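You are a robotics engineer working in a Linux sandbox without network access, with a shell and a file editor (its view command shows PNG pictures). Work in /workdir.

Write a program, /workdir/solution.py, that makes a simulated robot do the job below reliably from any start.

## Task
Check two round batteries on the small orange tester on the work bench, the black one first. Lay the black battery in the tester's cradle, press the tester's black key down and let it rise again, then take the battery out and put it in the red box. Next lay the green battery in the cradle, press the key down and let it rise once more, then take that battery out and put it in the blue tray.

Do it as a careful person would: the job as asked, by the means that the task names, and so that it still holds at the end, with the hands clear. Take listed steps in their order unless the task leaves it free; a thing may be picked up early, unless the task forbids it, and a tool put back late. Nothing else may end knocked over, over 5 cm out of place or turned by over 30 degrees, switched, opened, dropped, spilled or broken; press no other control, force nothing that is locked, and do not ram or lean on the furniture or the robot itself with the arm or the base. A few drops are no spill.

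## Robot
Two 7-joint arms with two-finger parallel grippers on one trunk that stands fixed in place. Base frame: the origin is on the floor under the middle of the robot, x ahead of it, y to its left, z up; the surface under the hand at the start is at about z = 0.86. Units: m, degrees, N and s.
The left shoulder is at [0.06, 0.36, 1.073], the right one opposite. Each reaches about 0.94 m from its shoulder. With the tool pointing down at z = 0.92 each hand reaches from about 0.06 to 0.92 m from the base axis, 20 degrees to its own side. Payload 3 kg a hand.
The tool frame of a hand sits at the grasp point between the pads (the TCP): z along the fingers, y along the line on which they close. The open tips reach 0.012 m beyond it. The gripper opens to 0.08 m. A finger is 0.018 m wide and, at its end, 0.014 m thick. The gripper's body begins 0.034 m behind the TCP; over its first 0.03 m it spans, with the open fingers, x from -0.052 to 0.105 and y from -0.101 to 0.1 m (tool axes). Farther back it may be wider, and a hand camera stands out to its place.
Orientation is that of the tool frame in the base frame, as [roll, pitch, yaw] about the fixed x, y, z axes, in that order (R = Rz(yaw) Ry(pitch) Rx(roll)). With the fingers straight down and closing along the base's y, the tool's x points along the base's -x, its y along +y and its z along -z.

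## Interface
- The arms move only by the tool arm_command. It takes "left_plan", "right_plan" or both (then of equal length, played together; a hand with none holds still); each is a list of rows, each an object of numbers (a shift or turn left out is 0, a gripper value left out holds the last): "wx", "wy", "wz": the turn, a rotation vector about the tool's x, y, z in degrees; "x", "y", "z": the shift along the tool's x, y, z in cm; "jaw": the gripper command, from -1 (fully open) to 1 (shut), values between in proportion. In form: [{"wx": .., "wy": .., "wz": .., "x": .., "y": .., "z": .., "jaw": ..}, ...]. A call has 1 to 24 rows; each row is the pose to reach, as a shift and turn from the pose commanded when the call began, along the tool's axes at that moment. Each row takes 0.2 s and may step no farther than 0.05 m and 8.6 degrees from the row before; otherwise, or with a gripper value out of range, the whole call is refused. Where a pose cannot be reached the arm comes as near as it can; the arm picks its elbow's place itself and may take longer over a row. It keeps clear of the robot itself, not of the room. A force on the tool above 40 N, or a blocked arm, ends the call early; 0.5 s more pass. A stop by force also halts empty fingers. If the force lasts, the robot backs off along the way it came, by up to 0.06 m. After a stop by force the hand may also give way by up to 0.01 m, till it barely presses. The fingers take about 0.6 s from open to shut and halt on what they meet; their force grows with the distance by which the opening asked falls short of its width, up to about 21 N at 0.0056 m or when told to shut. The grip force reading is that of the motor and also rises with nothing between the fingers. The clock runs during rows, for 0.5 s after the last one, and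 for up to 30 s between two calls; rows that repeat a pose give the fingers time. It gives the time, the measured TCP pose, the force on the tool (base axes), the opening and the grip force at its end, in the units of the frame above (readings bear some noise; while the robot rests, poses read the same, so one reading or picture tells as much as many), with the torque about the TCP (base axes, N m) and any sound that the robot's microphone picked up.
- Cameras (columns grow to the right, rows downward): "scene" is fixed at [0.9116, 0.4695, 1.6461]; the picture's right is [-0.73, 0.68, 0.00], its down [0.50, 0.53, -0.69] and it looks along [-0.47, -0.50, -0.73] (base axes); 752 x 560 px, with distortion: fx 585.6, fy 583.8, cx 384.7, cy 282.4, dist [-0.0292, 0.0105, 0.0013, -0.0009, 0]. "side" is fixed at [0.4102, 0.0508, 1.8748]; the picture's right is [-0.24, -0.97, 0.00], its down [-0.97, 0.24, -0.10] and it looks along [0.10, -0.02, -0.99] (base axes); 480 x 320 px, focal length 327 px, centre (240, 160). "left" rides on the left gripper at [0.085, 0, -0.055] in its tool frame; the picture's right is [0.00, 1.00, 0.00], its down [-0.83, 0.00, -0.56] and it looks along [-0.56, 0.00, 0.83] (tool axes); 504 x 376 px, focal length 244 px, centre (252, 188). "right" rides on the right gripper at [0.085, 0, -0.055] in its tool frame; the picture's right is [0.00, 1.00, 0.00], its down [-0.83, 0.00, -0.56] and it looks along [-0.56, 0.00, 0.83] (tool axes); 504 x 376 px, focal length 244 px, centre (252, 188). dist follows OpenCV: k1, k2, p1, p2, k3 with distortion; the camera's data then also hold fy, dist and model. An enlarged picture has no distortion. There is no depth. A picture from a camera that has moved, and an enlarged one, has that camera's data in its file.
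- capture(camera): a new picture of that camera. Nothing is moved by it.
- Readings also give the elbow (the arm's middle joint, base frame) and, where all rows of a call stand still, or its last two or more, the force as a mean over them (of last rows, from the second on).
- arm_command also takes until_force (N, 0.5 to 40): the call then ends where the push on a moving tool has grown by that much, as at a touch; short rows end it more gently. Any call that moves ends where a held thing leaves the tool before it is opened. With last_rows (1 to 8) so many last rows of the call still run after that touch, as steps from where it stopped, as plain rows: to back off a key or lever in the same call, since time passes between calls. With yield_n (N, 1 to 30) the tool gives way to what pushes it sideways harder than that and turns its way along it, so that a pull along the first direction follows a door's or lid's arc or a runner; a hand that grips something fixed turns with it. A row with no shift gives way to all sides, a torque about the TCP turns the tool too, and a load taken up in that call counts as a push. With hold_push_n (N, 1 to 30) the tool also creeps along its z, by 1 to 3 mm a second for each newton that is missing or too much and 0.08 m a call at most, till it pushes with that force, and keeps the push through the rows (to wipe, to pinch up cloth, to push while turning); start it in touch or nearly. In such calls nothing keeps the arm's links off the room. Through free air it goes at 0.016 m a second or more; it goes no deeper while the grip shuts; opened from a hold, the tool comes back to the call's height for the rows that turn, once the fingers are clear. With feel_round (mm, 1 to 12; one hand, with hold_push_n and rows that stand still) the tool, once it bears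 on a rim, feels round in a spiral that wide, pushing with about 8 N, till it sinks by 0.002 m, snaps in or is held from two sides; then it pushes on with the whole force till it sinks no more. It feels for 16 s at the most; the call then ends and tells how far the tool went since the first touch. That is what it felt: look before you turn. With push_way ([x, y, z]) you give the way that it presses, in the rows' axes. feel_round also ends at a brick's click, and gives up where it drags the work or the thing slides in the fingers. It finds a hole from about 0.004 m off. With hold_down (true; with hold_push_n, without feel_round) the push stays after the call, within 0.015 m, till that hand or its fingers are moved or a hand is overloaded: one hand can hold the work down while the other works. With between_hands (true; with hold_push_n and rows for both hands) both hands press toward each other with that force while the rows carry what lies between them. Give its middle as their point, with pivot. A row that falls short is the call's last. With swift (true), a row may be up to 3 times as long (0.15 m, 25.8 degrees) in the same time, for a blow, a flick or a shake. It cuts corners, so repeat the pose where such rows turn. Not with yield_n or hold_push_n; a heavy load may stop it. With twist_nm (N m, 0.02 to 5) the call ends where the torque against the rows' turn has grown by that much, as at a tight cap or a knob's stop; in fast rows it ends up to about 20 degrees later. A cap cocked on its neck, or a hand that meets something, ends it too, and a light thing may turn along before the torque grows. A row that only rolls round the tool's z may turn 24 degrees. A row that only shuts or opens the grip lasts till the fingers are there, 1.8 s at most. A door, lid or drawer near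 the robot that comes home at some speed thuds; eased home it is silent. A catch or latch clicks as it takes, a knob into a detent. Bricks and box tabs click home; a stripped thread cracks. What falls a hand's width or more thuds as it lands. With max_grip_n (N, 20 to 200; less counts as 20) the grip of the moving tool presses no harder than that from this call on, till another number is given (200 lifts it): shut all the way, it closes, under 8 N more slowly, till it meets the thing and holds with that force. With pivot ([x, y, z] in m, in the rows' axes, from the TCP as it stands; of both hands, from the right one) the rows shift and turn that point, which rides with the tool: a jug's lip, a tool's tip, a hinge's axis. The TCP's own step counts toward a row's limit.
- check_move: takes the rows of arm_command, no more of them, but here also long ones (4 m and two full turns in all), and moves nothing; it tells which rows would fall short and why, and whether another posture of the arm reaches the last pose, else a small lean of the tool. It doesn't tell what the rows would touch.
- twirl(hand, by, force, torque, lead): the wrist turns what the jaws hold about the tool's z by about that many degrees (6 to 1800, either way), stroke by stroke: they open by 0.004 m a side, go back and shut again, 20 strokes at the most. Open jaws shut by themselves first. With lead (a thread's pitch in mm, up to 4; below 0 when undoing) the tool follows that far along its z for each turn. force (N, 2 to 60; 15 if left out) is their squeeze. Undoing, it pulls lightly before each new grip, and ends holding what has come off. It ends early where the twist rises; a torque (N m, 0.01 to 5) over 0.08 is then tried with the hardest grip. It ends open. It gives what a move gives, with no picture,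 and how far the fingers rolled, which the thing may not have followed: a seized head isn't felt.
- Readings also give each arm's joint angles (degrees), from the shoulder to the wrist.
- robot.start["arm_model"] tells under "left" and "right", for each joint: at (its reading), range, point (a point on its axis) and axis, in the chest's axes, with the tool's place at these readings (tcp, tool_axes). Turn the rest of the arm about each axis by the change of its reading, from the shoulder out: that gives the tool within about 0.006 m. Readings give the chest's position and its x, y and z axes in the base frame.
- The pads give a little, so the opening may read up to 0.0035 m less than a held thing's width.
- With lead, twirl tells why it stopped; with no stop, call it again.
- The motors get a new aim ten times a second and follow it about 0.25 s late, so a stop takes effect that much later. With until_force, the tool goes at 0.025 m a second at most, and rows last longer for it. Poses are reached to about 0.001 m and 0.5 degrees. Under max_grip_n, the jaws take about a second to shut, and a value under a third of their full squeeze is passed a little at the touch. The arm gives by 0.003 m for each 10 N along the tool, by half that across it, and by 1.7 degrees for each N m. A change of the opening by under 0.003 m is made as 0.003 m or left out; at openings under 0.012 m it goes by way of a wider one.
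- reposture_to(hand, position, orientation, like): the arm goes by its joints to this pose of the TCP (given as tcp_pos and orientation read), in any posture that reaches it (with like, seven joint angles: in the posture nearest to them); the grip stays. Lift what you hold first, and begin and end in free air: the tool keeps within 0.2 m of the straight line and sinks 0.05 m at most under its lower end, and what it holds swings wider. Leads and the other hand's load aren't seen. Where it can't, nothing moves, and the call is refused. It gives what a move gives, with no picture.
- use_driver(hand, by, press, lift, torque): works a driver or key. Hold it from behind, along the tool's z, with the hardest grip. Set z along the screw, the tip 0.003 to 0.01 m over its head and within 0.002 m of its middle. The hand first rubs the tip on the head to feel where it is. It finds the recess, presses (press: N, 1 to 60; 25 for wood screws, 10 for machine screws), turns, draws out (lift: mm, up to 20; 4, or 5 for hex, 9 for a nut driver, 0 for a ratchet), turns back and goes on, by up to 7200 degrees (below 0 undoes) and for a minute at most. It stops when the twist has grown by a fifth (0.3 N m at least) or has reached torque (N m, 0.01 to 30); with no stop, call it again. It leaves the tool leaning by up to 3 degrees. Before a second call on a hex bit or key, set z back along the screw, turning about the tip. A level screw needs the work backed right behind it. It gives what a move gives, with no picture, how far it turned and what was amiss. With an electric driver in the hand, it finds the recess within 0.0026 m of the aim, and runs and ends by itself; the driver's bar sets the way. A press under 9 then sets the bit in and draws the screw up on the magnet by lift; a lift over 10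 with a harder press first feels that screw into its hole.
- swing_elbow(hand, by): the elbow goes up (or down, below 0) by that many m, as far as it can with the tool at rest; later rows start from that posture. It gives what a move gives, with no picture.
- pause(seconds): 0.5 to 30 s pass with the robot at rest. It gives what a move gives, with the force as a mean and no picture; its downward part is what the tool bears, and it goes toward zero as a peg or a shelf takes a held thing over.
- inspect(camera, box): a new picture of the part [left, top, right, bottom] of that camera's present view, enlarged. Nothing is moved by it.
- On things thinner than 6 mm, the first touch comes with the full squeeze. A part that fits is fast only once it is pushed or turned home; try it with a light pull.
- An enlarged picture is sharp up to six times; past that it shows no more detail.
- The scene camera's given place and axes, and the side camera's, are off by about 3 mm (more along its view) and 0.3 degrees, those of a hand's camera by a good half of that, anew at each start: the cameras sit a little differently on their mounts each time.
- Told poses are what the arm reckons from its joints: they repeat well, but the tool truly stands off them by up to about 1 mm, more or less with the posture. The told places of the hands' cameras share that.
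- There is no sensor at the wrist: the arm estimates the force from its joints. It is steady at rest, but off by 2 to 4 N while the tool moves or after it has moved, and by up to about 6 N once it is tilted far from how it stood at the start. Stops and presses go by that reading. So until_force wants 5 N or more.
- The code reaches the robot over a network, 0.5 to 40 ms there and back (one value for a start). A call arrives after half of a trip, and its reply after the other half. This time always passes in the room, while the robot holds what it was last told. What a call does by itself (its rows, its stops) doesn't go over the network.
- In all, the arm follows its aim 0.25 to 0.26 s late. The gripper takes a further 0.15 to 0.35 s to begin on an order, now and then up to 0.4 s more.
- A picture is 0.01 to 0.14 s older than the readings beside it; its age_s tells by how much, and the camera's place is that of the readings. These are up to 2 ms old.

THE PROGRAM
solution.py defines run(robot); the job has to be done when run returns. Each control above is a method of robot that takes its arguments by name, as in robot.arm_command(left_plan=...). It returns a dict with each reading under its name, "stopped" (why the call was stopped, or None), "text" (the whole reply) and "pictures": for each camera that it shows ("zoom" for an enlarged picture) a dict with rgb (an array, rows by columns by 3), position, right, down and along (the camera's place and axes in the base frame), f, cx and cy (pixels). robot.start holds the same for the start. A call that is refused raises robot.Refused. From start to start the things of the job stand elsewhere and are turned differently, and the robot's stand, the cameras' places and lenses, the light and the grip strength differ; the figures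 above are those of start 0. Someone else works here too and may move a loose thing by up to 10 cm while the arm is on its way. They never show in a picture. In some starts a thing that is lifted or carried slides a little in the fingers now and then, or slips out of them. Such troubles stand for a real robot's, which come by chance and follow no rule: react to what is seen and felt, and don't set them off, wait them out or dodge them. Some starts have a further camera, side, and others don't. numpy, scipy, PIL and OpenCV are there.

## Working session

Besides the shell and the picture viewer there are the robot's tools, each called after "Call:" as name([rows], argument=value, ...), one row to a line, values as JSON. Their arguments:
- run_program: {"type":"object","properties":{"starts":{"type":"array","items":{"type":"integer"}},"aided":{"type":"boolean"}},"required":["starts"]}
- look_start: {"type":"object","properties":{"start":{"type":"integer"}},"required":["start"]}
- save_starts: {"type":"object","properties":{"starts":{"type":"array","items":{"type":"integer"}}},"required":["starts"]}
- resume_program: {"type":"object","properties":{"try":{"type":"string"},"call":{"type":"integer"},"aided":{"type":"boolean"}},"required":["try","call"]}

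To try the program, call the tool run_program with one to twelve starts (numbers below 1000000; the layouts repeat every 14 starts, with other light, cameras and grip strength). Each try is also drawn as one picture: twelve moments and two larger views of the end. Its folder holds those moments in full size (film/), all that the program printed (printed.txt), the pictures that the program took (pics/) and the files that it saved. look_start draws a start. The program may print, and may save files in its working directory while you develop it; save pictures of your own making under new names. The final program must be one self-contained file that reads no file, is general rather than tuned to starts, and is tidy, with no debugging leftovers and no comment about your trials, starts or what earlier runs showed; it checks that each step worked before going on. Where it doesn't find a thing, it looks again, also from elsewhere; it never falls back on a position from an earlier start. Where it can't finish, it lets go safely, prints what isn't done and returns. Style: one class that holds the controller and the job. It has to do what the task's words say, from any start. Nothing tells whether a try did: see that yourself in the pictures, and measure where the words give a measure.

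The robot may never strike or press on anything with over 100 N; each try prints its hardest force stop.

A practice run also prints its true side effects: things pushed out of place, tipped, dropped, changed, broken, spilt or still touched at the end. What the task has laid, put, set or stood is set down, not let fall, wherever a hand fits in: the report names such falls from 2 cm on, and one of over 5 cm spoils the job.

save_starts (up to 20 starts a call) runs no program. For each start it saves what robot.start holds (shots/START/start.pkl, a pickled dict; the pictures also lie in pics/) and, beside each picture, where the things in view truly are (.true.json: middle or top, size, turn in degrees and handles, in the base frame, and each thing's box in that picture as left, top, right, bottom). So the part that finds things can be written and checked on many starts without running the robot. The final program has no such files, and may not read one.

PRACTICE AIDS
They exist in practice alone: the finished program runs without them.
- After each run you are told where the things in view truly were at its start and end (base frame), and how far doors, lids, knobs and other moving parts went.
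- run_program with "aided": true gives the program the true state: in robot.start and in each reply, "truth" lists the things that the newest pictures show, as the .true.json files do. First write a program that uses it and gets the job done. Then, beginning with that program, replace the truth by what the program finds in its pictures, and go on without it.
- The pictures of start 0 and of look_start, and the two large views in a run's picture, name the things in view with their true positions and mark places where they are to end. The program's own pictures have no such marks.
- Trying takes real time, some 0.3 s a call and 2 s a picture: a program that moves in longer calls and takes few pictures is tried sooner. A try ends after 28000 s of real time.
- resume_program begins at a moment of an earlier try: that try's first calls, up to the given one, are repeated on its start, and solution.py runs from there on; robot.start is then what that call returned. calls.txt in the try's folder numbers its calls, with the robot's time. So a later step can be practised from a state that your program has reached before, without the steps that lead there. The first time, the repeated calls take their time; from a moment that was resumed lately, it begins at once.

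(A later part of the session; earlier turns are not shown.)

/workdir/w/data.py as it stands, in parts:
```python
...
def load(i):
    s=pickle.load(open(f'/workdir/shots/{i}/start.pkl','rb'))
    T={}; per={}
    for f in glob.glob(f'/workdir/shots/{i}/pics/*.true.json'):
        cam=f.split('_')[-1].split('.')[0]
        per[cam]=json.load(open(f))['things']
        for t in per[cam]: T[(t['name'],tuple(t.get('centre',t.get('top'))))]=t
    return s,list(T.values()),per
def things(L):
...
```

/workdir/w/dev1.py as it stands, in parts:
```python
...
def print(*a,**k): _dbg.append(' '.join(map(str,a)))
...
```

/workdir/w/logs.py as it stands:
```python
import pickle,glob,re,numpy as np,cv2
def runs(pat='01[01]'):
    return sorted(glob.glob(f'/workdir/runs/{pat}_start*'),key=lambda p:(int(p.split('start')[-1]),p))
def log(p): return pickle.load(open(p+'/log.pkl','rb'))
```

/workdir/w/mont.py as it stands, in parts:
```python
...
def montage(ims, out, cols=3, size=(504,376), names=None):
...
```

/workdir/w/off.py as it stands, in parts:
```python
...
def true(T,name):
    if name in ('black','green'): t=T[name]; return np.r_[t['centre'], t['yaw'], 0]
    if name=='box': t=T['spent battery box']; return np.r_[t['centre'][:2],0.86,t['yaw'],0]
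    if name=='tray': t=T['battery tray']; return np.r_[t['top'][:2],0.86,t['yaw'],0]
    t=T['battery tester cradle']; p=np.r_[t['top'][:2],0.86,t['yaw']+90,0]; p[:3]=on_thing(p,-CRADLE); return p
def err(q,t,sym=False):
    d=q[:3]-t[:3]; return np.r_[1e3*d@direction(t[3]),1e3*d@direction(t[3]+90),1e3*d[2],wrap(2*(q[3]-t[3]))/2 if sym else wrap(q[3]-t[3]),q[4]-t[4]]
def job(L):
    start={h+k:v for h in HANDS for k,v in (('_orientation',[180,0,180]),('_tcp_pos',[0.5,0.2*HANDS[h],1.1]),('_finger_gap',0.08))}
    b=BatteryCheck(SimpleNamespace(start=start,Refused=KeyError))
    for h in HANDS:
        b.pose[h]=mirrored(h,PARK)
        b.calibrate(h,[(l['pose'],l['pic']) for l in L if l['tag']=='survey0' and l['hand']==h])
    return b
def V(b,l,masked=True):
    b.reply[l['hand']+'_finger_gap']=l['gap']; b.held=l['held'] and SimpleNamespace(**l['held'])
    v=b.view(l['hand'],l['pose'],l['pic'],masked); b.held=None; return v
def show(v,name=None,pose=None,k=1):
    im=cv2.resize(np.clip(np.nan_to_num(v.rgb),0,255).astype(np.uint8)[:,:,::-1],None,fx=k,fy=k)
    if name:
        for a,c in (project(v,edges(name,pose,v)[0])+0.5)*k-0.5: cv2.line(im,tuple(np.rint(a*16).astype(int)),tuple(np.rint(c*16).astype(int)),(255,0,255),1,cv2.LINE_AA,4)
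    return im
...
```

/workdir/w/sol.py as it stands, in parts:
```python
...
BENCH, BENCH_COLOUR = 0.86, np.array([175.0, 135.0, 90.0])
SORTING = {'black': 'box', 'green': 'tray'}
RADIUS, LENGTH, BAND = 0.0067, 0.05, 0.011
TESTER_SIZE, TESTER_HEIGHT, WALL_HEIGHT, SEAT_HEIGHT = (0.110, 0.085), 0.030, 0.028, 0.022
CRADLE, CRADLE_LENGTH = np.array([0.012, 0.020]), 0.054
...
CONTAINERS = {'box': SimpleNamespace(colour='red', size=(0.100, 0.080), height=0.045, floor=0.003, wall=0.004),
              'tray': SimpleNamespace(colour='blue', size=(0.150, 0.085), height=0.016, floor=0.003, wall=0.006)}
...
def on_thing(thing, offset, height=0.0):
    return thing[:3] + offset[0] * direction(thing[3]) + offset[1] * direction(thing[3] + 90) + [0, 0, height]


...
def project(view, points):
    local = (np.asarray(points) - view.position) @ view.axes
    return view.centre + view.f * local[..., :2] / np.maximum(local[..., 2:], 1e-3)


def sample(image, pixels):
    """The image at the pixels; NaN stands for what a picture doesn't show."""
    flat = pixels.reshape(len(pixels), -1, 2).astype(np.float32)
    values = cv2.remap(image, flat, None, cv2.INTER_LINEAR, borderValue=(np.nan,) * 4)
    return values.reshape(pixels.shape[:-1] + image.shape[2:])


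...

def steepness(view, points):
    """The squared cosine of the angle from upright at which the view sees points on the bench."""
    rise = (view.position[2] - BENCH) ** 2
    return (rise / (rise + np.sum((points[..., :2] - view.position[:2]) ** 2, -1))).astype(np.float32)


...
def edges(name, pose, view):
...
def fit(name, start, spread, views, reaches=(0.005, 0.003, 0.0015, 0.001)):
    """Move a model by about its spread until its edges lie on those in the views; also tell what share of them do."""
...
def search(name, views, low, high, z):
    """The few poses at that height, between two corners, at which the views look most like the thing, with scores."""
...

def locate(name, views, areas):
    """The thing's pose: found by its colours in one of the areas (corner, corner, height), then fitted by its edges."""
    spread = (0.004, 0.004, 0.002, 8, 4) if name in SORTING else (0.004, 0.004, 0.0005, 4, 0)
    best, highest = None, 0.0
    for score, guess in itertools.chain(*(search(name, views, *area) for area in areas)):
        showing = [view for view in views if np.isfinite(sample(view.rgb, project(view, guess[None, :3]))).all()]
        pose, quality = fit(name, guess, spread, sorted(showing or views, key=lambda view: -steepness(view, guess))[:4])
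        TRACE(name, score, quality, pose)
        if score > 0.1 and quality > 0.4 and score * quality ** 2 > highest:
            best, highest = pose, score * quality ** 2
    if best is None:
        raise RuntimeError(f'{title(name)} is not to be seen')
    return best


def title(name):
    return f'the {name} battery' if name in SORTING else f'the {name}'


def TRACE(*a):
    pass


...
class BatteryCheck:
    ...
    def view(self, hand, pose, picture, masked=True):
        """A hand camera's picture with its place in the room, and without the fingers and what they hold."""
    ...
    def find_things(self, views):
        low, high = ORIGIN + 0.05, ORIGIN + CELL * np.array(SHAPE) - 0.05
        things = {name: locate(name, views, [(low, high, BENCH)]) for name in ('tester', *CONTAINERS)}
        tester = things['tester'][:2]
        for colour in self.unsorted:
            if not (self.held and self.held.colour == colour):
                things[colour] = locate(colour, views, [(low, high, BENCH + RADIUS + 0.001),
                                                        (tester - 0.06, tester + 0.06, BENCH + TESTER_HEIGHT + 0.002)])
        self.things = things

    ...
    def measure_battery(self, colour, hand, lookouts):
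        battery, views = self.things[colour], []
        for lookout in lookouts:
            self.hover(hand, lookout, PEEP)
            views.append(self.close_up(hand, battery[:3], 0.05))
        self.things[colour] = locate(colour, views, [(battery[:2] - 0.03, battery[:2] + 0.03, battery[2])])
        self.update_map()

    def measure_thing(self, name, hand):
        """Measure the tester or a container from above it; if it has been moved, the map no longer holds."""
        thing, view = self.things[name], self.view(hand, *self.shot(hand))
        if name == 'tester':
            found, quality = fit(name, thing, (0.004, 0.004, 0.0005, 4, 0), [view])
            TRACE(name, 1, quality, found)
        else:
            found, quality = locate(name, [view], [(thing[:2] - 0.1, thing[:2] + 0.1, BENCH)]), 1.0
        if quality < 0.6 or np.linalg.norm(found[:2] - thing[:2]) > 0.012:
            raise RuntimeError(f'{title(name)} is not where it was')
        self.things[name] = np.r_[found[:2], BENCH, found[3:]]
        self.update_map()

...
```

View /workdir/w/a.png

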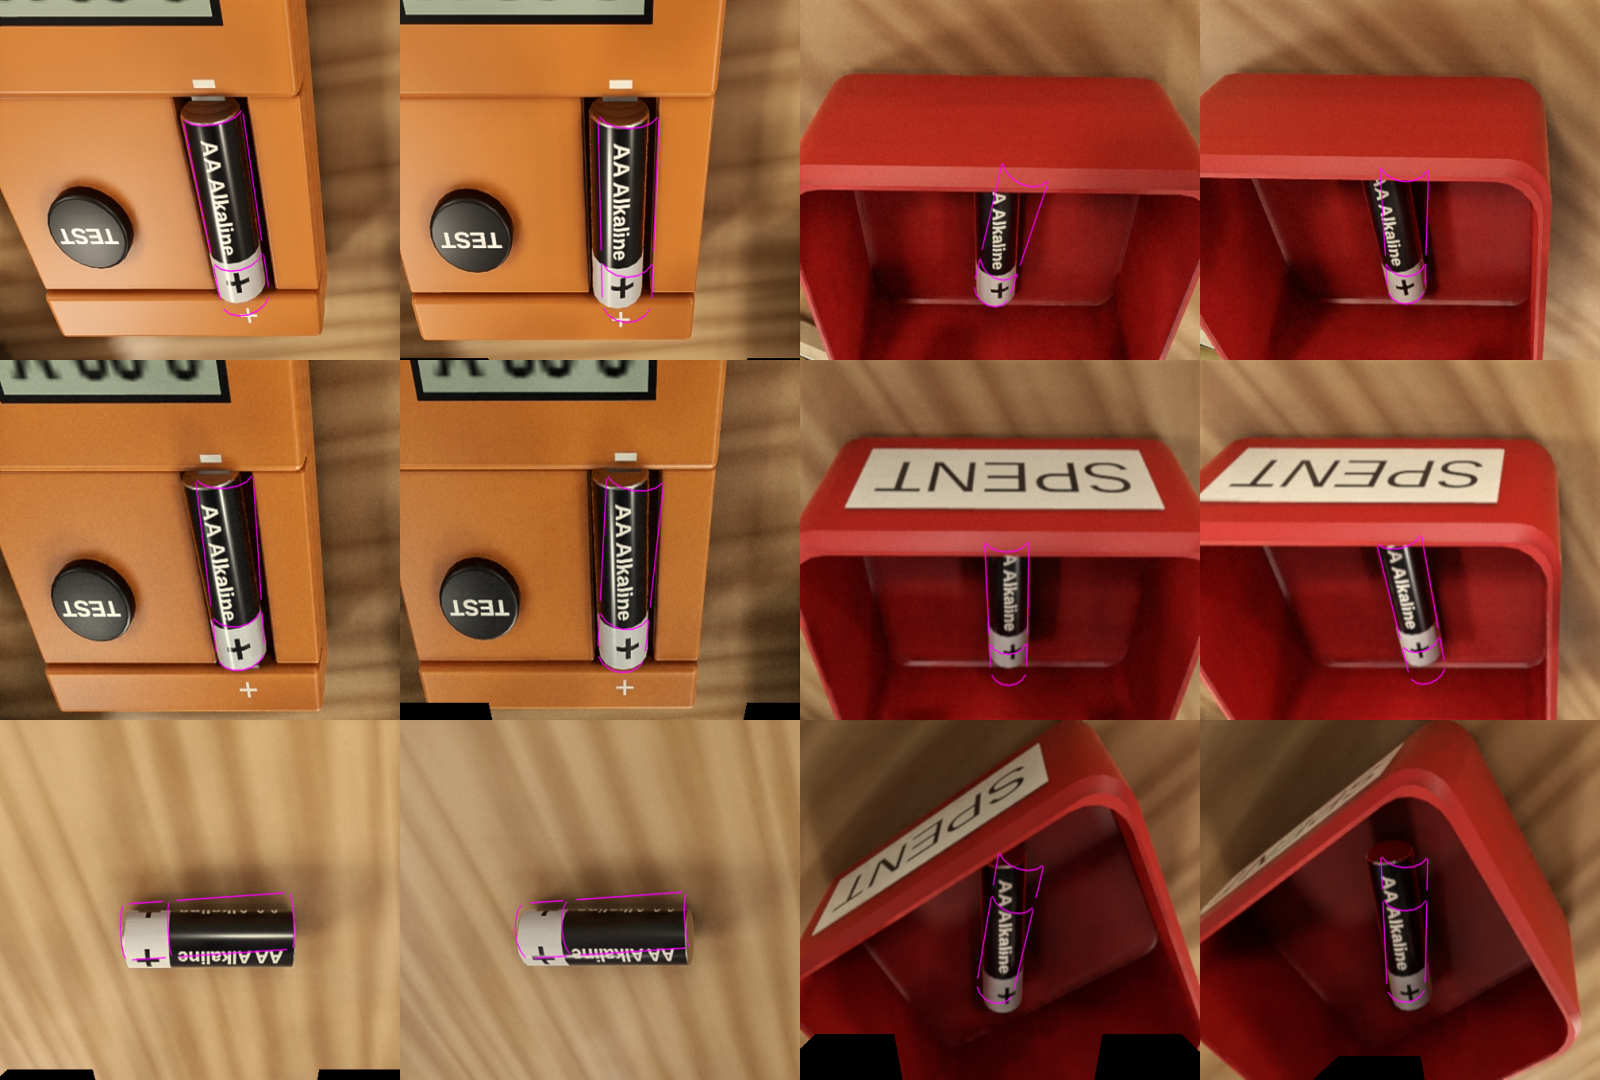

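```bash
cd /workdir/w; python - <<'EOF'
s=open('sol.py').read()
s=s.replace('''def steepness(view, points):''','''def without_lettering(view, width=0.0024):
    """The view with print and glints painted over by the darker ground that they are on."""
    scale = view.f * abs(view.axes[2, 2]) / (view.position[2] - BENCH - RADIUS)
    disc = cv2.getStructuringElement(cv2.MORPH_ELLIPSE, (2 * round(width * scale / 2) + 1,) * 2)
    rgb = cv2.morphologyEx(np.nan_to_num(view.rgb), cv2.MORPH_OPEN, disc) + 0 * view.rgb
    return SimpleNamespace(**{**vars(view), 'rgb': rgb})


def steepness(view, points):''')
open('sol.py','w').write(s)
EOF
cat > t6.py <<'EOF'
from off import *
data=pickle.load(open('cu.pkl','rb'))
ims=[]
W=float(sys.argv[1]); R={}
for n,k,c,views,t in data:
    views=[SimpleNamespace(**{**vars(v),'rgb':v.rgb.astype(np.float32)}) for v in views]
    if W: views=[without_lettering(v,W) for v in views]
    out=[]
    sol.TRACE=lambda n,s,q,pose: out.append((s,q,pose))
    try: locate(c,views,[(t[:2]-0.03,t[:2]+0.03,t[2])])
    except RuntimeError as e: pass
    s,q,pose=max(out,key=lambda o:o[0]*o[1]**2)
    R.setdefault((c,round(t[2],3)),[]).append(np.r_[s,q,s*q*q,err(pose,t)])
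    if q<0.7 and c=='black': print(n,k,round(t[2],3),np.r_[s,q,err(pose,t)])
    if (n,k) in [('start3',3),('start9',4),('start14',4),('start4',4),('start10',4),('start12',2)]:
        ims+=[show(v,c,pose) for v in views]
for k,v in R.items():
    v=np.array(v); print(k,len(v),'min',v[:,:3].min(0),'mean',v.mean(0),'sd',v[:,3:].std(0))
montage(ims,'a%s.png'%sys.argv[1],cols=4,size=(400,360))
EOF
for w in 0 0.0016 0.0024 0.0035; do echo == $w; python t6.py $w; done
```

```text
== 0
start2 4 0.87 [ 0.17  0.63  1.64 -0.09 -0.89 -1.69 -5.53]
start3 3 0.889 [ 0.37  0.38 -1.99  1.87  4.84  0.95  1.99]
start4 3 0.889 [ 0.28  0.59 -1.28 -0.24  1.89  3.48 -2.25]
start4 4 0.87 [  0.22   0.4    1.04   3.74   1.75 -11.42  -7.26]
start5 4 0.87 [ 0.16  0.54  1.88 -0.76 -0.3   3.89 -5.94]
start8 3 0.889 [ 0.4   0.55 -0.56 -0.72 -0.23  4.47 -1.03]
start9 4 0.889 [ 0.44  0.39 -1.19  1.92  0.16 -4.84 -0.97]
start10 4 0.87 [ 0.12  0.52  9.27 -1.07 -2.74  0.55  2.31]
start12 2 0.867 [ 0.6   0.46  0.2  -2.31 -1.78  3.11  0.96]
start14 4 0.87 [  0.08   0.18  -3.17   0.92  -0.64 170.21   6.12]
start15 5 0.889 [ 0.4   0.58 -0.17  1.11  2.33 -3.99 -8.5 ]
start16 4 0.87 [ 0.18  0.67  0.84  0.53 -0.48 -1.64 -4.45]
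start18 4 0.87 [ 0.22  0.48  1.71  1.34  0.74 -4.37 -9.44]
('black', np.float64(0.867)) 25 min [0.22 0.46 0.12] mean [ 0.44  0.94  0.39  0.19 -0.08 -0.73  0.18 -0.43] sd [0.57 0.54 0.49 0.74 0.6 ]
('black', np.float64(0.889)) 39 min [0.25 0.38 0.05] mean [ 0.37  0.82  0.25 -0.27 -0.16 -0.15  0.12 -0.93] sd [0.88 0.67 1.33 1.41 1.49]
('black', np.float64(0.87)) 19 min [0.08 0.18 0.  ] mean [ 0.19  0.73  0.11  0.7   0.06 -0.67  8.17 -1.7 ] sd [ 2.35  1.09  1.02 38.3   3.43]
('green', np.float64(0.867)) 19 min [0.6  0.92 0.56] mean [ 0.74  0.98  0.7  -0.12 -0.11 -0.43 -0.04 -0.79] sd [0.34 0.43 0.41 0.32 0.21]
('green', np.float64(0.889)) 36 min [0.55 0.96 0.54] mean [ 0.68  0.99  0.67 -0.18 -0.13 -0.49  0.06 -0.71] sd [0.64 0.36 0.58 0.33 0.4 ]
('green', np.float64(0.87)) 18 min [0.18 0.96 0.18] mean [ 0.62  0.99  0.6  -0.17 -0.18 -0.32 -0.01 -0.74] sd [0.6  0.33 0.53 0.2  0.25]
== 0.0016
start0 2 0.889 [ 0.65  0.64 -0.47  0.59  0.77 -2.43 -1.3 ]
start0 3 0.889 [ 0.69  0.61 -0.15  0.75  0.44 -2.38 -1.34]
start1 5 0.889 [ 0.7   0.51 -2.22  0.73  2.02 -0.97 -2.68]
start1 6 0.87 [ 0.16  0.69 -0.36 -0.27 -0.26  0.43 -0.96]
start2 2 0.889 [ 0.6   0.64  0.1   0.4  -0.05 -1.21 -1.63]
start2 3 0.889 [ 0.67  0.66 -2.18 -0.18  1.39 -0.47 -2.5 ]
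start2 4 0.87 [ 0.27  0.49  0.79  0.91  1.26 -3.89 -8.21]
start3 4 0.87 [  0.1    0.34  -0.2    4.71   0.02 -15.89  -1.83]
start4 2 0.889 [ 0.64  0.67 -1.64  1.01  1.58 -1.15 -2.47]
start4 3 0.889 [ 0.51  0.56 -1.1  -0.49  1.61  4.42 -1.99]
start4 4 0.87 [ 0.34  0.5   0.4   1.67  2.83 -4.92 -9.04]
start5 2 0.889 [ 0.75  0.61  0.22 -0.7   0.32  0.33  0.76]
start5 3 0.889 [ 0.62  0.57 -2.37  0.44  1.14 -3.06 -3.09]
start5 4 0.87 [ 0.25  0.4   2.74 -1.22 -1.49  6.69 -4.93]
start6 2 0.889 [ 0.48  0.47 -0.32  2.02  2.59 -5.72 -7.97]
start6 3 0.889 [ 0.55  0.5  -0.39  2.09  2.89 -5.8  -8.51]
start6 4 0.87 [ 0.32  0.68 -1.98  0.53  1.41 -1.39 -1.58]
start7 2 0.889 [ 0.49  0.66 -1.06 -0.2   1.18 -0.14 -2.73]
start7 3 0.889 [ 0.47  0.66  0.16 -0.45 -0.4   0.72 -1.79]
start8 2 0.889 [ 0.67  0.65 -1.37  0.53  1.3   0.02 -2.17]
start8 3 0.889 [ 0.69  0.59 -0.43 -0.73 -0.24  4.57 -1.45]
start9 2 0.889 [ 0.78  0.65 -0.59 -0.46  1.08  0.02 -1.91]
start9 3 0.889 [ 0.73  0.68  0.2   1.   -0.76 -0.41 -1.3 ]
start9 4 0.889 [ 0.77  0.43 -1.13  2.06  0.57 -5.35 -2.63]
start10 2 0.889 [ 0.75  0.68 -1.25  0.67  0.93 -1.33 -2.11]
start10 3 0.889 [ 0.39  0.67 -0.91 -1.01  0.84 -0.33 -1.67]
start10 4 0.87 [ 0.16  0.4   8.39 -0.32 -1.39 -1.77 -3.24]
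start11 2 0.889 [ 0.79  0.7  -0.91 -1.09  0.06  2.29  0.89]
start11 4 0.87 [ 0.33  0.55 -1.04 -1.83  0.45  2.71 -4.62]
start12 4 0.889 [ 0.75  0.7  -1.15 -0.63  0.87  0.92 -1.7 ]
start12 5 0.889 [ 0.71  0.69 -1.22 -0.65  0.95  1.01 -2.09]
start13 2 0.889 [ 0.65  0.64 -1.83 -1.26  1.17  0.87 -2.06]
start13 3 0.889 [ 0.64  0.66 -1.06 -0.66  0.33 -0.15 -1.68]
start13 4 0.87 [ 0.21  0.69 -0.47 -0.1   0.23 -1.09 -1.83]
start14 2 0.889 [ 0.61  0.68 -1.65  0.05  1.11 -1.27 -2.37]
start14 3 0.889 [ 0.61  0.67 -1.46  0.18  1.14 -1.34 -2.75]
start15 5 0.889 [ 0.61  0.68 -1.16 -0.17  1.09  0.2  -1.89]
start15 6 0.87 [ 0.27  0.67 -0.49  0.56 -0.49  0.81 -0.82]
start16 2 0.889 [ 0.6   0.65 -1.18  0.26  1.5  -0.24 -2.14]
start16 3 0.889 [ 0.65  0.64 -1.07  0.23  1.57 -0.28 -2.18]
start16 4 0.87 [ 0.27  0.58  0.08  1.3   0.82 -3.58 -5.36]
start17 2 0.889 [ 0.72  0.6  -0.48  0.56  0.96 -1.79 -2.19]
start17 3 0.889 [ 0.65  0.66 -0.54  0.49  0.96 -2.17 -1.81]
start18 2 0.889 [ 0.87  0.63 -1.47  0.42  0.92 -0.67 -1.96]
start18 3 0.889 [ 0.61  0.67 -1.35 -0.09  0.62  0.08 -1.73]
start18 4 0.87 [  0.32   0.43   1.03   1.85   1.77  -5.02 -10.13]
('black', np.float64(0.867)) 25 min [0.24 0.76 0.17] mean [ 0.62  0.9   0.51  0.21  0.04 -0.69  0.14 -0.62] sd [0.61 0.3  0.46 0.54 0.62]
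('black', np.float64(0.889)) 39 min [0.39 0.43 0.11] mean [ 0.65  0.64  0.27 -1.06  0.1   0.94 -0.55 -2.22] sd [0.71 0.81 0.7  2.11 1.59]
('black', np.float64(0.87)) 19 min [0.07 0.34 0.01] mean [ 0.25  0.61  0.1   0.36  0.35  0.11 -1.58 -3.2 ] sd [2.18 1.36 1.22 4.26 2.96]
('green', np.float64(0.867)) 19 min [0.72 0.79 0.52] mean [ 0.83  0.92  0.7  -0.53 -0.09 -0.19  0.01 -0.49] sd [0.57 0.5  0.71 0.43 0.56]
('green', np.float64(0.889)) 36 min [0.79 0.83 0.59] mean [ 0.86  0.94  0.76 -0.97 -0.04  0.08  0.04 -0.24] sd [0.65 0.38 0.49 0.31 0.33]
('green', np.float64(0.87)) 18 min [0.24 0.87 0.23] mean [ 0.7   0.95  0.64 -0.85 -0.16  0.09 -0.01 -0.07] sd [0.62 0.32 0.45 0.19 0.33]
== 0.0024
start0 2 0.889 [ 0.79  0.61 -0.49  0.66  0.8  -2.59 -1.3 ]
start0 3 0.889 [ 0.79  0.59 -0.08  0.89  0.34 -2.83 -1.23]
start1 4 0.889 [ 0.81  0.61 -1.89  0.45  1.96 -1.07 -2.62]
start1 5 0.889 [ 0.86  0.56 -4.    1.48  4.37 -0.95 -4.07]
start1 6 0.87 [ 0.12  0.66 -0.39 -0.25 -0.22  0.42 -1.05]
start2 2 0.889 [ 0.75  0.66 -0.43  0.07  0.67 -0.57 -1.97]
start2 3 0.889 [ 0.87  0.65 -2.24 -0.22  1.48 -0.35 -2.5 ]
start2 4 0.87 [ 0.24  0.52  0.67  0.97  1.43 -4.   -8.23]
start3 2 0.889 [ 0.84  0.69 -1.65 -0.56  0.7   1.41 -2.07]
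start3 3 0.889 [ 0.71  0.68 -0.78 -0.66  0.86  0.84 -2.09]
start3 4 0.87 [ 0.08  0.56 -0.51  0.27 -0.29 -2.39 -1.72]
start4 2 0.889 [ 0.77  0.56 -1.76  1.41  1.79 -2.39 -2.82]
start4 4 0.87 [ 0.38  0.49  0.39  1.68  2.84 -4.89 -9.03]
start5 2 0.889 [ 0.82  0.64  0.05 -1.54 -0.11  2.92  0.7 ]
start5 3 0.889 [ 0.78  0.54 -2.39  0.54  1.15 -3.38 -3.1 ]
start5 4 0.87 [ 0.21  0.47  1.67 -0.9  -0.03  3.71 -6.08]
start6 4 0.87 [ 0.33  0.67 -1.89  0.49  1.27 -1.39 -1.53]
start7 2 0.889 [ 0.74  0.62 -0.96 -0.53  0.95  0.8  -2.48]
start7 3 0.889 [ 0.69  0.64 -0.58 -0.33  0.54  0.17 -2.13]
start8 2 0.889 [ 0.73  0.64 -1.26  0.37  1.29  0.61 -2.51]
start8 3 0.889 [ 0.84  0.57 -0.46 -0.74 -0.17  4.67 -1.5 ]
start9 2 0.889 [ 0.8   0.65 -0.65 -0.45  1.19 -0.02 -2.1 ]
start9 3 0.889 [ 0.85  0.67 -0.56  0.82  0.21  0.42 -2.01]
start9 4 0.889 [ 0.93  0.59 -0.02  0.22 -1.31 -0.16 -0.6 ]
start10 2 0.889 [ 0.78  0.66 -0.83  0.36  0.45 -0.62 -1.69]
start10 3 0.889 [ 0.64  0.66 -0.7  -0.99  0.65 -0.27 -1.56]
start10 4 0.87 [ 0.17  0.37  2.1   2.5   0.39 -9.94 -7.76]
start11 2 0.889 [ 0.88  0.64 -0.81 -1.11 -0.07  2.38  1.66]
start11 4 0.87 [ 0.2   0.53 -1.19 -1.9   0.57  2.74 -4.44]
start12 5 0.889 [ 0.85  0.69 -1.14 -0.6   0.86  0.88 -2.06]
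start13 2 0.889 [ 0.84  0.6  -2.64 -0.76  2.41 -0.26 -2.96]
start13 3 0.889 [ 0.84  0.66 -1.13 -0.67  0.48 -0.13 -1.85]
start13 4 0.87 [ 0.18  0.68 -0.63 -0.05  0.44 -1.16 -1.92]
start14 2 0.889 [ 0.74  0.64 -1.68 -0.24  1.21 -0.38 -2.61]
start14 3 0.889 [ 0.81  0.63 -1.39 -0.16  0.95 -0.45 -2.48]
start14 4 0.87 [  0.06   0.34  -1.7    3.41   0.06 -11.96  -0.6 ]
start15 4 0.889 [ 0.8   0.56 -1.05  1.13  0.8  -3.86 -2.24]
start15 5 0.889 [ 0.73  0.7  -1.22 -0.3   1.24  0.63 -2.25]
start15 6 0.87 [ 0.19  0.62 -0.42  0.6  -0.6   0.78 -0.88]
start16 2 0.889 [ 0.76  0.68 -0.99  0.18  1.32  0.1  -2.21]
start16 3 0.889 [ 0.76  0.67 -1.05  0.18  1.58 -0.1  -2.27]
start16 4 0.87 [ 0.26  0.57 -0.04  1.38  0.98 -3.78 -5.41]
start17 2 0.889 [ 0.79  0.64 -0.48 -0.14  0.89  0.43 -1.84]
start17 3 0.889 [ 0.8   0.64 -0.56  0.06  1.12 -1.13 -2.29]
start18 3 0.889 [ 0.82  0.65 -1.53 -0.36  0.89  0.94 -2.05]
start18 4 0.87 [  0.36   0.45   0.9    1.92   1.95  -5.19 -10.19]
('black', np.float64(0.867)) 25 min [0.29 0.74 0.21] mean [ 0.66  0.89  0.53  0.19  0.05 -0.68  0.13 -0.65] sd [0.6  0.29 0.43 0.55 0.63]
('black', np.float64(0.889)) 39 min [0.63 0.54 0.23] mean [ 0.79  0.65  0.33 -1.15 -0.01  0.92 -0.15 -1.93] sd [0.84 0.68 0.88 1.58 0.96]
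('black', np.float64(0.87)) 19 min [0.06 0.34 0.01] mean [ 0.23  0.6   0.09 -0.1   0.5   0.33 -2.09 -3.47] sd [1.08 1.23 1.12 3.8  3.19]
('green', np.float64(0.867)) 19 min [0.72 0.78 0.51] mean [ 0.81  0.9   0.66 -0.55 -0.08 -0.2   0.01 -0.48] sd [0.57 0.5  0.7  0.44 0.59]
('green', np.float64(0.889)) 36 min [0.77 0.79 0.53] mean [ 0.85  0.89  0.67 -1.   -0.05  0.08  0.04 -0.28] sd [0.67 0.38 0.5  0.31 0.34]
('green', np.float64(0.87)) 18 min [0.24 0.8  0.18] mean [ 0.7   0.91  0.58 -0.87 -0.16  0.05  0.   -0.11] sd [0.62 0.31 0.45 0.2  0.34]
== 0.0035
start0 2 0.889 [ 0.79  0.61 -0.58  0.18  1.1  -1.03 -1.88]
start0 3 0.889 [ 0.78  0.6  -0.46  0.32  1.04 -0.97 -1.94]
start0 4 0.87 [ 0.11  0.67 -0.78  0.38  1.15 -1.   -1.77]
start1 4 0.889 [ 0.84  0.56 -1.65  0.27  1.6  -1.16 -2.55]
start1 5 0.889 [ 0.88  0.53 -3.91  1.44  4.24 -1.03 -4.15]
start1 6 0.87 [ 0.07  0.61 -0.3  -0.24 -0.36  0.36 -1.02]
start2 2 0.889 [ 0.72  0.5  -0.25 -1.57  0.35  4.68 -1.91]
start2 3 0.889 [ 0.79  0.52 -2.11 -1.79  1.29  4.53 -2.55]
start2 4 0.87 [ 0.18  0.47  0.48  0.98  1.38 -4.05 -8.32]
start3 2 0.889 [ 0.76  0.65 -1.64 -0.54  0.72  1.44 -2.18]
start3 3 0.889 [ 0.65  0.62 -0.58 -0.77  0.57  0.96 -1.98]
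start3 4 0.87 [ 0.03  0.5  -0.5   0.6  -0.18 -3.4  -2.28]
start4 2 0.889 [ 0.78  0.65 -1.64  1.01  1.65 -1.13 -2.66]
start4 3 0.889 [ 0.71  0.61 -0.83  1.09  1.46 -0.13 -1.87]
start4 4 0.87 [ 0.3   0.47  0.42  1.66  2.76 -4.86 -9.13]
start5 2 0.889 [ 0.78  0.64  0.1   0.89 -0.51 -3.95  1.8 ]
start5 3 0.889 [ 0.71  0.45 -2.01  0.86  0.57 -4.44 -2.58]
start5 4 0.87 [ 0.08  0.36  0.82 -1.32  1.15  3.7  -6.29]
start6 2 0.889 [ 0.67  0.51 -4.26  2.88  4.26 -3.35 -3.52]
start6 3 0.889 [ 0.69  0.44 -1.21  2.63  0.92 -6.95 -1.53]
start6 4 0.87 [ 0.3   0.66 -1.96  0.49  1.3  -1.41 -1.72]
start7 2 0.889 [ 0.7   0.52 -2.42 -1.35  2.79  2.03 -4.08]
start7 3 0.889 [ 0.71  0.55 -0.96 -1.4   1.05  3.08 -2.55]
start8 2 0.889 [ 0.68  0.54 -1.   -0.86  0.7   4.32 -2.13]
start8 3 0.889 [ 0.73  0.56 -0.81  0.76  0.45 -0.06 -1.59]
start9 2 0.889 [ 0.67  0.56 -0.8  -0.13  1.47 -0.92 -2.61]
start9 3 0.889 [ 0.75  0.58 -0.55  0.75  0.22  0.48 -2.14]
start9 4 0.889 [ 0.83  0.58 -0.09  0.26 -1.14 -0.26 -0.74]
start10 2 0.889 [ 0.81  0.56 -0.84  0.5   0.52 -0.99 -1.84]
start10 3 0.889 [ 0.74  0.62 -1.3  -1.43  1.48  0.79 -2.51]
start10 4 0.87 [  0.16   0.31   2.68   1.45  -1.8  -15.84  -9.05]
start11 2 0.889 [ 0.86  0.61 -0.75 -1.17  0.17  2.67  1.41]
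start11 3 0.889 [ 0.84  0.67 -2.65 -0.28  0.43  0.   -2.65]
start11 4 0.87 [ 0.06  0.49 -1.   -1.83  0.4   2.82 -4.7 ]
start12 4 0.889 [ 0.77  0.63 -1.15 -0.59  0.96  1.02 -1.76]
start12 5 0.889 [ 0.73  0.62 -1.25 -0.58  1.04  0.97 -2.11]
start13 2 0.889 [ 0.86  0.54 -2.61 -1.71  2.07  1.84 -2.72]
start13 3 0.889 [ 0.85  0.56 -1.23 -1.73  0.53  3.22 -2.07]
start13 4 0.87 [ 0.12  0.62 -1.02  0.08  1.01 -1.39 -2.2 ]
start14 2 0.889 [ 0.68  0.61 -2.12 -0.49  1.88  0.34 -3.28]
start14 3 0.889 [ 0.74  0.61 -1.63  0.2   1.41 -1.3  -3.11]
start14 4 0.87 [ 0.04  0.42 -2.03  1.37  0.25 -5.59 -0.98]
start15 4 0.889 [ 0.81  0.65 -0.56 -0.45  0.29  0.62 -1.91]
start15 5 0.889 [ 0.76  0.63 -1.06 -0.28  1.06  0.58 -2.14]
start15 6 0.87 [ 0.09  0.56 -0.59  0.53 -0.43  0.86 -0.99]
start16 2 0.889 [ 0.7   0.43  0.24 -1.74 -0.68 -3.35 -1.56]
start16 3 0.889 [ 0.71  0.42 -0.43 -1.81  0.5  -2.32 -1.91]
start16 4 0.87 [ 0.23  0.59  0.82 -0.11 -0.34  0.36 -4.72]
start17 2 0.889 [ 0.75  0.53 -0.74 -0.32  1.19  0.67 -2.19]
start17 3 0.889 [ 0.79  0.55 -0.6   1.06  1.06 -3.83 -2.02]
start17 4 0.87 [ 0.05  0.65 -0.34  0.39 -0.21 -0.87 -1.2 ]
start18 2 0.889 [ 0.84  0.55 -1.6   1.41  1.1  -3.45 -2.34]
start18 3 0.889 [ 0.81  0.59 -1.97 -0.42  1.42  1.05 -2.49]
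start18 4 0.87 [  0.31   0.46   0.82   2.02   2.14  -5.16 -10.11]
('black', np.float64(0.867)) 25 min [0.35 0.73 0.26] mean [ 0.61  0.82  0.42  0.24  0.05 -0.67  0.13 -0.48] sd [0.6  0.31 0.38 0.6  0.59]
('black', np.float64(0.889)) 39 min [0.65 0.42 0.13] mean [ 0.76  0.57  0.25 -1.28 -0.12  1.06 -0.14 -2.12] sd [0.96 1.17 1.04 2.53 1.08]
('black', np.float64(0.87)) 19 min [0.03 0.31 0.01] mean [ 0.15  0.56  0.05 -0.19  0.3   0.33 -1.99 -3.66] sd [1.12 0.95 1.17 4.08 3.22]
('green', np.float64(0.867)) 19 min [0.58 0.7  0.3 ] mean [ 0.71  0.83  0.48 -0.46 -0.09 -0.23  0.1  -0.24] sd [0.55 0.49 0.68 0.5  0.67]
('green', np.float64(0.889)) 36 min [0.65 0.71 0.38] mean [ 0.78  0.83  0.54 -1.03 -0.04  0.1   0.07 -0.36] sd [0.67 0.38 0.51 0.31 0.34]
('green', np.float64(0.87)) 18 min [0.24 0.72 0.14] mean [ 0.61  0.84  0.43 -0.87 -0.15  0.1   0.05 -0.01] sd [0.6  0.31 0.46 0.2  0.45]
```

```bash
cd /workdir/w; python - <<'EOF'
s=open('sol.py').read()
s=s.replace(s[s.index("def without_lettering"):s.index("def steepness")],'')
old=s[s.index("def locate("):s.index("def title(")]
new='''def settle(name, guess, views):
    """Fit the thing's edges in the steepest views, starting anew from beside the guess while the fit is poor."""
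    spread = (0.004, 0.004, 0.002, 8, 4) if name in SORTING else (0.004, 0.004, 0.0005, 4, 0)
    showing = [view for view in views if np.isfinite(sample(view.rgb, project(view, guess[None, :3]))).all()]
    views, best = sorted(showing or views, key=lambda view: -steepness(view, guess))[:4], (guess, 0.0)
    for along, across, turn in ((0, 0, 0), (-0.003, 0.002, 0), (-0.003, -0.002, 0), (0, 0, 5), (0, 0, -5), (0.004, 0, 0)):
        if best[1] < 0.85:
            start = np.r_[on_thing(guess, (along, across)), guess[3] + turn, guess[4]]
            best = max(best, fit(name, start, spread, views), key=lambda result: result[1])
    return best


def locate(name, views, guesses, least=0.1):
    """The thing's pose: the best of the scored guesses, once it is fitted by its edges."""
    best = None
    for score, guess in sorted(guesses, key=lambda scored: -scored[0]):
        if score > least:
            pose, quality = settle(name, guess, views)
            TRACE(name, score, quality, pose)
            if score * quality ** 2 > least:
                best, least = pose, score * quality ** 2
    if best is None:
        raise RuntimeError(f'{title(name)} is not to be seen')
    return best


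'''
s=s.replace(old,new)
s=s.replace('''        things = {name: locate(name, views, [(low, high, BENCH)]) for name in ('tester', *CONTAINERS)}''',
'''        things = {name: locate(name, views, search(name, views, low, high, BENCH)) for name in ('tester', *CONTAINERS)}''')
s=s.replace('''                things[colour] = locate(colour, views, [(low, high, BENCH + RADIUS + 0.001),
                                                        (tester - 0.06, tester + 0.06, BENCH + TESTER_HEIGHT + 0.002)])''',
'''                guesses = (search(colour, views, low, high, BENCH + RADIUS + 0.001)
                           + search(colour, views, tester - 0.06, tester + 0.06, BENCH + TESTER_HEIGHT + 0.002))
                things[colour] = locate(colour, views, guesses, least=0.04)''')
s=s.replace('''        self.things[colour] = locate(colour, views, [(battery[:2] - 0.03, battery[:2] + 0.03, battery[2])])''',
'''        guesses = search(colour, views, battery[:2] - 0.03, battery[:2] + 0.03, battery[2])
        self.things[colour] = locate(colour, views, guesses + [(0.35, battery)])''')
s=s.replace('''            found, quality = locate(name, [view], [(thing[:2] - 0.1, thing[:2] + 0.1, BENCH)]), 1.0''',
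'''            found, quality = locate(name, [view], search(name, [view], thing[:2] - 0.1, thing[:2] + 0.1, BENCH)), 1.0''')
open('sol.py','w').write(s)
EOF
cat > t6.py <<'EOF'
from off import *
data=pickle.load(open('cu.pkl','rb'))
R={}; rng=np.random.default_rng(0); t0=time.time()
for n,k,c,views,t in data:
    if c=='green': continue
    views=[SimpleNamespace(**{**vars(v),'rgb':v.rgb.astype(np.float32)}) for v in views]
    out=[]
    sol.TRACE=lambda n,s,q,pose: out.append((s,q,pose))
    e=t+rng.normal(size=5)*[0.001,0.001,0.001,1.5,1]
    try: locate(c,views,search(c,views,t[:2]-0.03,t[:2]+0.03,t[2])+[(0.35,e)])
    except RuntimeError as e: print(e)
    s,q,pose=max(out,key=lambda o:o[0]*o[1]**2)
    R.setdefault((c,round(t[2],3)),[]).append(np.r_[s,q,s*q*q,err(pose,t)])
    if q<0.75 and c=='black': print(n,k,round(t[2],3),np.r_[s,q,err(pose,t)])
for k,v in R.items():
    v=np.array(v); print(k,len(v),'min',v[:,:3].min(0),'mean',v.mean(0),'sd',v[:,3:].std(0),'max',np.abs(v[:,3:]).max(0))
print(time.time()-t0)
# false fits: wrong colour at the true place
F={}
for n,k,c,views,t in data:
    views=[SimpleNamespace(**{**vars(v),'rgb':v.rgb.astype(np.float32)}) for v in views]
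    o='black' if c=='green' else 'green'
    F.setdefault((o,'on',c),[]).append(settle(o,t,views)[1])
for k,v in F.items(): print(k,np.percentile(v,[0,50,90,100]))
EOF
python t6.py
cat > t7.py <<'EOF'
from off import *
R={}
for p in runs('01[01]'):
    L=log(p); b=job(L); disp=[]
    for l in L:
        if not l['tag'].startswith(('goal_','key_')): continue
        v=V(b,l)
        if l['tag'].startswith('goal_'):
            n=l['tag'][5:]; t=true(l['truth'],n)
            if l['key']=='zoom':
                for c in SORTING:
                    R.setdefault(('empty cradle',c),[]).append([settle(c,np.r_[on_thing(t,CRADLE,0.0287),t[3],0],[v])[1]])
                continue
            out=[]; sol.TRACE=lambda n,s,q,pose: out.append((s,q,pose))
            if n=='tester': f,q=fit(n,t+[0.001,-0.001,0,1,0],(0.004,0.004,0.0005,4,0),[v]); s=1
            else:
                try: locate(n,[v],search(n,[v],t[:2]-0.1,t[:2]+0.1,BENCH),least=0.001)
                except RuntimeError: print(p,n,'none'); continue
                s,q,f=out[0]
                R.setdefault(('empty '+n,),[]).append([settle('black' if n=='box' else 'green',np.r_[t[:2],0.87,l['pose'][3],0],[v])[1]])
            R.setdefault(n,[]).append(np.r_[s,q,s*q*q,err(f,t,n!='tester')])
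            if s*q*q<0.3: print(p,n,R[n][-1])
        else:
            t=true(l['truth'],'tester')
            if l['tag'].startswith('key_before'):
                f,q=fit('tester',t+[0.001,-0.001,0,1,0],(0.004,0.004,0.0005,4,0),[v]); R.setdefault('key',[]).append(np.r_[q,err(f,t)])
for k,v in R.items():
    v=np.array(v); print(k,len(v),'min',v.min(0),'mean',v.mean(0),'max',v.max(0))
EOF
python t7.py
```

```text
start2 4 0.87 [ 0.35  0.65  1.29 -0.18 -0.44 -1.17 -5.73]
start4 4 0.87 [ 0.35  0.62  0.17  0.43  0.35 -1.21 -1.9 ]
start9 4 0.889 [ 0.44  0.71  0.28  0.03 -1.68  0.26 -0.52]
start10 4 0.87 [ 0.35  0.61  1.36 -0.61 -1.77 -0.95 -0.85]
start16 4 0.87 [ 0.35  0.73  0.62  0.56 -0.19 -1.56 -4.61]
start18 4 0.87 [ 0.35  0.61  0.08  0.64 -0.62 -1.29 -1.55]
('black', np.float64(0.867)) 25 min [0.35 0.77 0.29] mean [ 0.45  0.96  0.41  0.18  0.03 -0.67  0.12 -0.53] sd [0.57 0.31 0.44 0.53 0.57] max [1.2  0.8  1.61 1.7  1.63]
('black', np.float64(0.889)) 39 min [0.34 0.71 0.21] mean [ 0.38  0.89  0.3  -0.02 -0.24 -0.63  0.12 -0.65] sd [0.83 0.45 0.88 0.32 0.63] max [1.6  1.05 2.55 0.96 1.59]
('black', np.float64(0.87)) 19 min [0.33 0.61 0.13] mean [ 0.35  0.81  0.24  0.22 -0.18 -0.79 -0.33 -1.25] sd [0.77 0.52 0.66 0.65 1.45] max [1.36 1.36 1.79 1.56 5.73]
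24.73799753189087
('green', 'on', 'black') [0.27 0.39 0.51 0.59]
('black', 'on', 'green') [0.75 0.85 0.98 1.  ]
tester 74 min [ 1.    0.86  0.73 -1.2  -0.51 -0.57 -0.43  0.  ] mean [ 1.    0.99  0.98 -0.23  0.14 -0.08  0.04  0.  ] max [1.   1.   1.   0.38 0.7  0.36 0.79 0.  ]
('empty cradle', 'black') 74 min [0.11] mean [0.65] max [0.97]
('empty cradle', 'green') 74 min [0.02] mean [0.37] max [1.]
key 37 min [ 0.96 -1.1  -0.5  -0.31 -0.38  0.  ] mean [ 1.   -0.3   0.12  0.15  0.    0.  ] max [1.   0.19 0.63 0.82 0.18 0.  ]
('empty box',) 19 min [0.26] mean [0.33] max [0.39]
box 19 min [ 0.64  0.76  0.4  -0.74 -1.84 -1.6  -0.43  0.  ] mean [ 0.78  0.97  0.74  0.03  7.14 -0.6   0.01  0.  ] max [ 0.93  1.    0.93  0.89 19.14 -0.1   0.62  0.  ]
('empty tray',) 24 min [0.] mean [0.08] max [0.15]
tray 24 min [ 0.74  0.88  0.61 -1.73 -1.22 -1.22 -0.33  0.  ] mean [ 0.85  0.98  0.82 -0.09  0.12 -0.35 -0.04  0.  ] max [0.95 1.   0.95 1.68 1.11 0.06 0.58 0.  ]
```

```bash
cd /workdir/w; cat > t7.py <<'EOF'
from off import *
ims=[]
for p in runs('01[01]'):
    L=log(p); b=job(L); disp=[]
    for l in L:
        if l['tag']!='goal_box': continue
        v=V(b,l); n='box'; t=true(l['truth'],n)
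        out=[]; sol.TRACE=lambda n,s,q,pose: out.append((s,q,pose))
        G=search(n,[v],t[:2]-0.1,t[:2]+0.1,BENCH)
        locate(n,[v],G,least=0.001)
        s,q,f=out[0]
        print(p[-8:],round(s,2),round(q,2),err(f,t,True),err(G[0][1],t,True),l['truth']['spent battery box']['size'],l['truth']['spent battery box']['centre'])
        if len(ims)<6: ims.append(show(v,n,f))
montage(ims,'a.png')
EOF
python t7.py
```

```text
0_start0 0.65 1.0 [ 0.25 12.3  -0.12  0.05  0.  ] [ 0.06 10.2   0.   -1.    0.  ] [0.1, 0.08, 0.045] [0.448, -0.089, 0.882]
0_start1 0.79 0.96 [-0.26 12.94 -0.18  0.37  0.  ] [ 0.67  9.98  0.   -3.    0.  ] [0.1, 0.08, 0.045] [0.518, -0.227, 0.882]
0_start2 0.69 0.76 [-0.74  6.37 -1.44  0.51  0.  ] [-0.04  7.21  0.   -2.    0.  ] [0.1, 0.08, 0.045] [0.589, -0.138, 0.882]
0_start3 0.74 0.99 [-0.26 -0.49 -0.1   0.32  0.  ] [-0.  0.  0.  3.  0.] [0.1, 0.08, 0.045] [0.468, -0.219, 0.882]
0_start4 0.92 1.0 [ 0.61 -1.64 -0.94 -0.3   0.  ] [-0.39  2.8   0.   -1.    0.  ] [0.1, 0.08, 0.045] [0.53, -0.304, 0.882]
0_start5 0.79 0.9 [-0.5  17.99 -0.88  0.56  0.  ] [ 0.24 14.56  0.    3.    0.  ] [0.1, 0.08, 0.045] [0.48, -0.072, 0.882]
0_start6 0.68 0.92 [-0.16 13.6  -0.2  -0.04  0.  ] [-0.  8.  0.  0.  0.] [0.1, 0.08, 0.045] [0.677, 0.001, 0.882]
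1_start7 0.81 1.0 [ 0.52 11.55 -0.36 -0.09  0.  ] [-0.14  8.25  0.    3.    0.  ] [0.1, 0.08, 0.045] [0.563, -0.245, 0.882]
1_start8 0.91 1.0 [ 0.36 -0.89 -0.34 -0.41  0.  ] [-0. -0.  0.  0.  0.] [0.1, 0.08, 0.045] [0.632, -0.185, 0.882]
1_start9 0.71 0.92 [-0.56 11.64 -0.3  -0.24  0.  ] [ 0.14  8.    0.   -1.    0.  ] [0.1, 0.08, 0.045] [0.584, -0.102, 0.882]
_start10 0.93 1.0 [ 0.51 19.14 -0.94 -0.4   0.  ] [ 0.46 17.2   0.   -2.    0.  ] [0.1, 0.08, 0.045] [0.638, -0.214, 0.882]
_start11 0.89 1.0 [-0.52 -0.51 -1.34  0.1   0.  ] [-0.85  1.81  0.    1.    0.  ] [0.1, 0.08, 0.045] [0.475, -0.286, 0.882]
_start12 0.74 1.0 [ 0.49 11.81 -0.18 -0.43  0.  ] [-1.15  6.22  0.    4.    0.  ] [0.1, 0.08, 0.045] [0.591, -0.276, 0.882]
_start13 0.9 1.0 [ 0.09 -0.81 -0.77 -0.1   0.  ] [0. 0. 0. 1. 0.] [0.1, 0.08, 0.045] [0.492, -0.119, 0.882]
_start14 0.64 1.0 [ 0.78 10.88 -0.37 -0.27  0.  ] [-1.14  5.89  0.    5.    0.  ] [0.1, 0.08, 0.045] [0.448, -0.089, 0.882]
_start15 0.74 0.98 [-0.17 12.69 -0.21  0.62  0.  ] [ 0.67  9.98  0.   -3.    0.  ] [0.1, 0.08, 0.045] [0.518, -0.227, 0.882]
_start16 0.71 1.0 [ 0.08  1.72 -0.95  0.06  0.  ] [-0.04  7.21  0.   -2.    0.  ] [0.1, 0.08, 0.045] [0.589, -0.138, 0.882]
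_start17 0.77 0.98 [-0.74 -0.85 -0.21  0.24  0.  ] [-0.  0.  0.  3.  0.] [0.1, 0.08, 0.045] [0.468, -0.219, 0.882]
_start18 0.86 0.99 [ 0.89 -1.84 -1.6  -0.33  0.  ] [-0.39  2.8   0.   -1.    0.  ] [0.1, 0.08, 0.045] [0.53, -0.304, 0.882]
```

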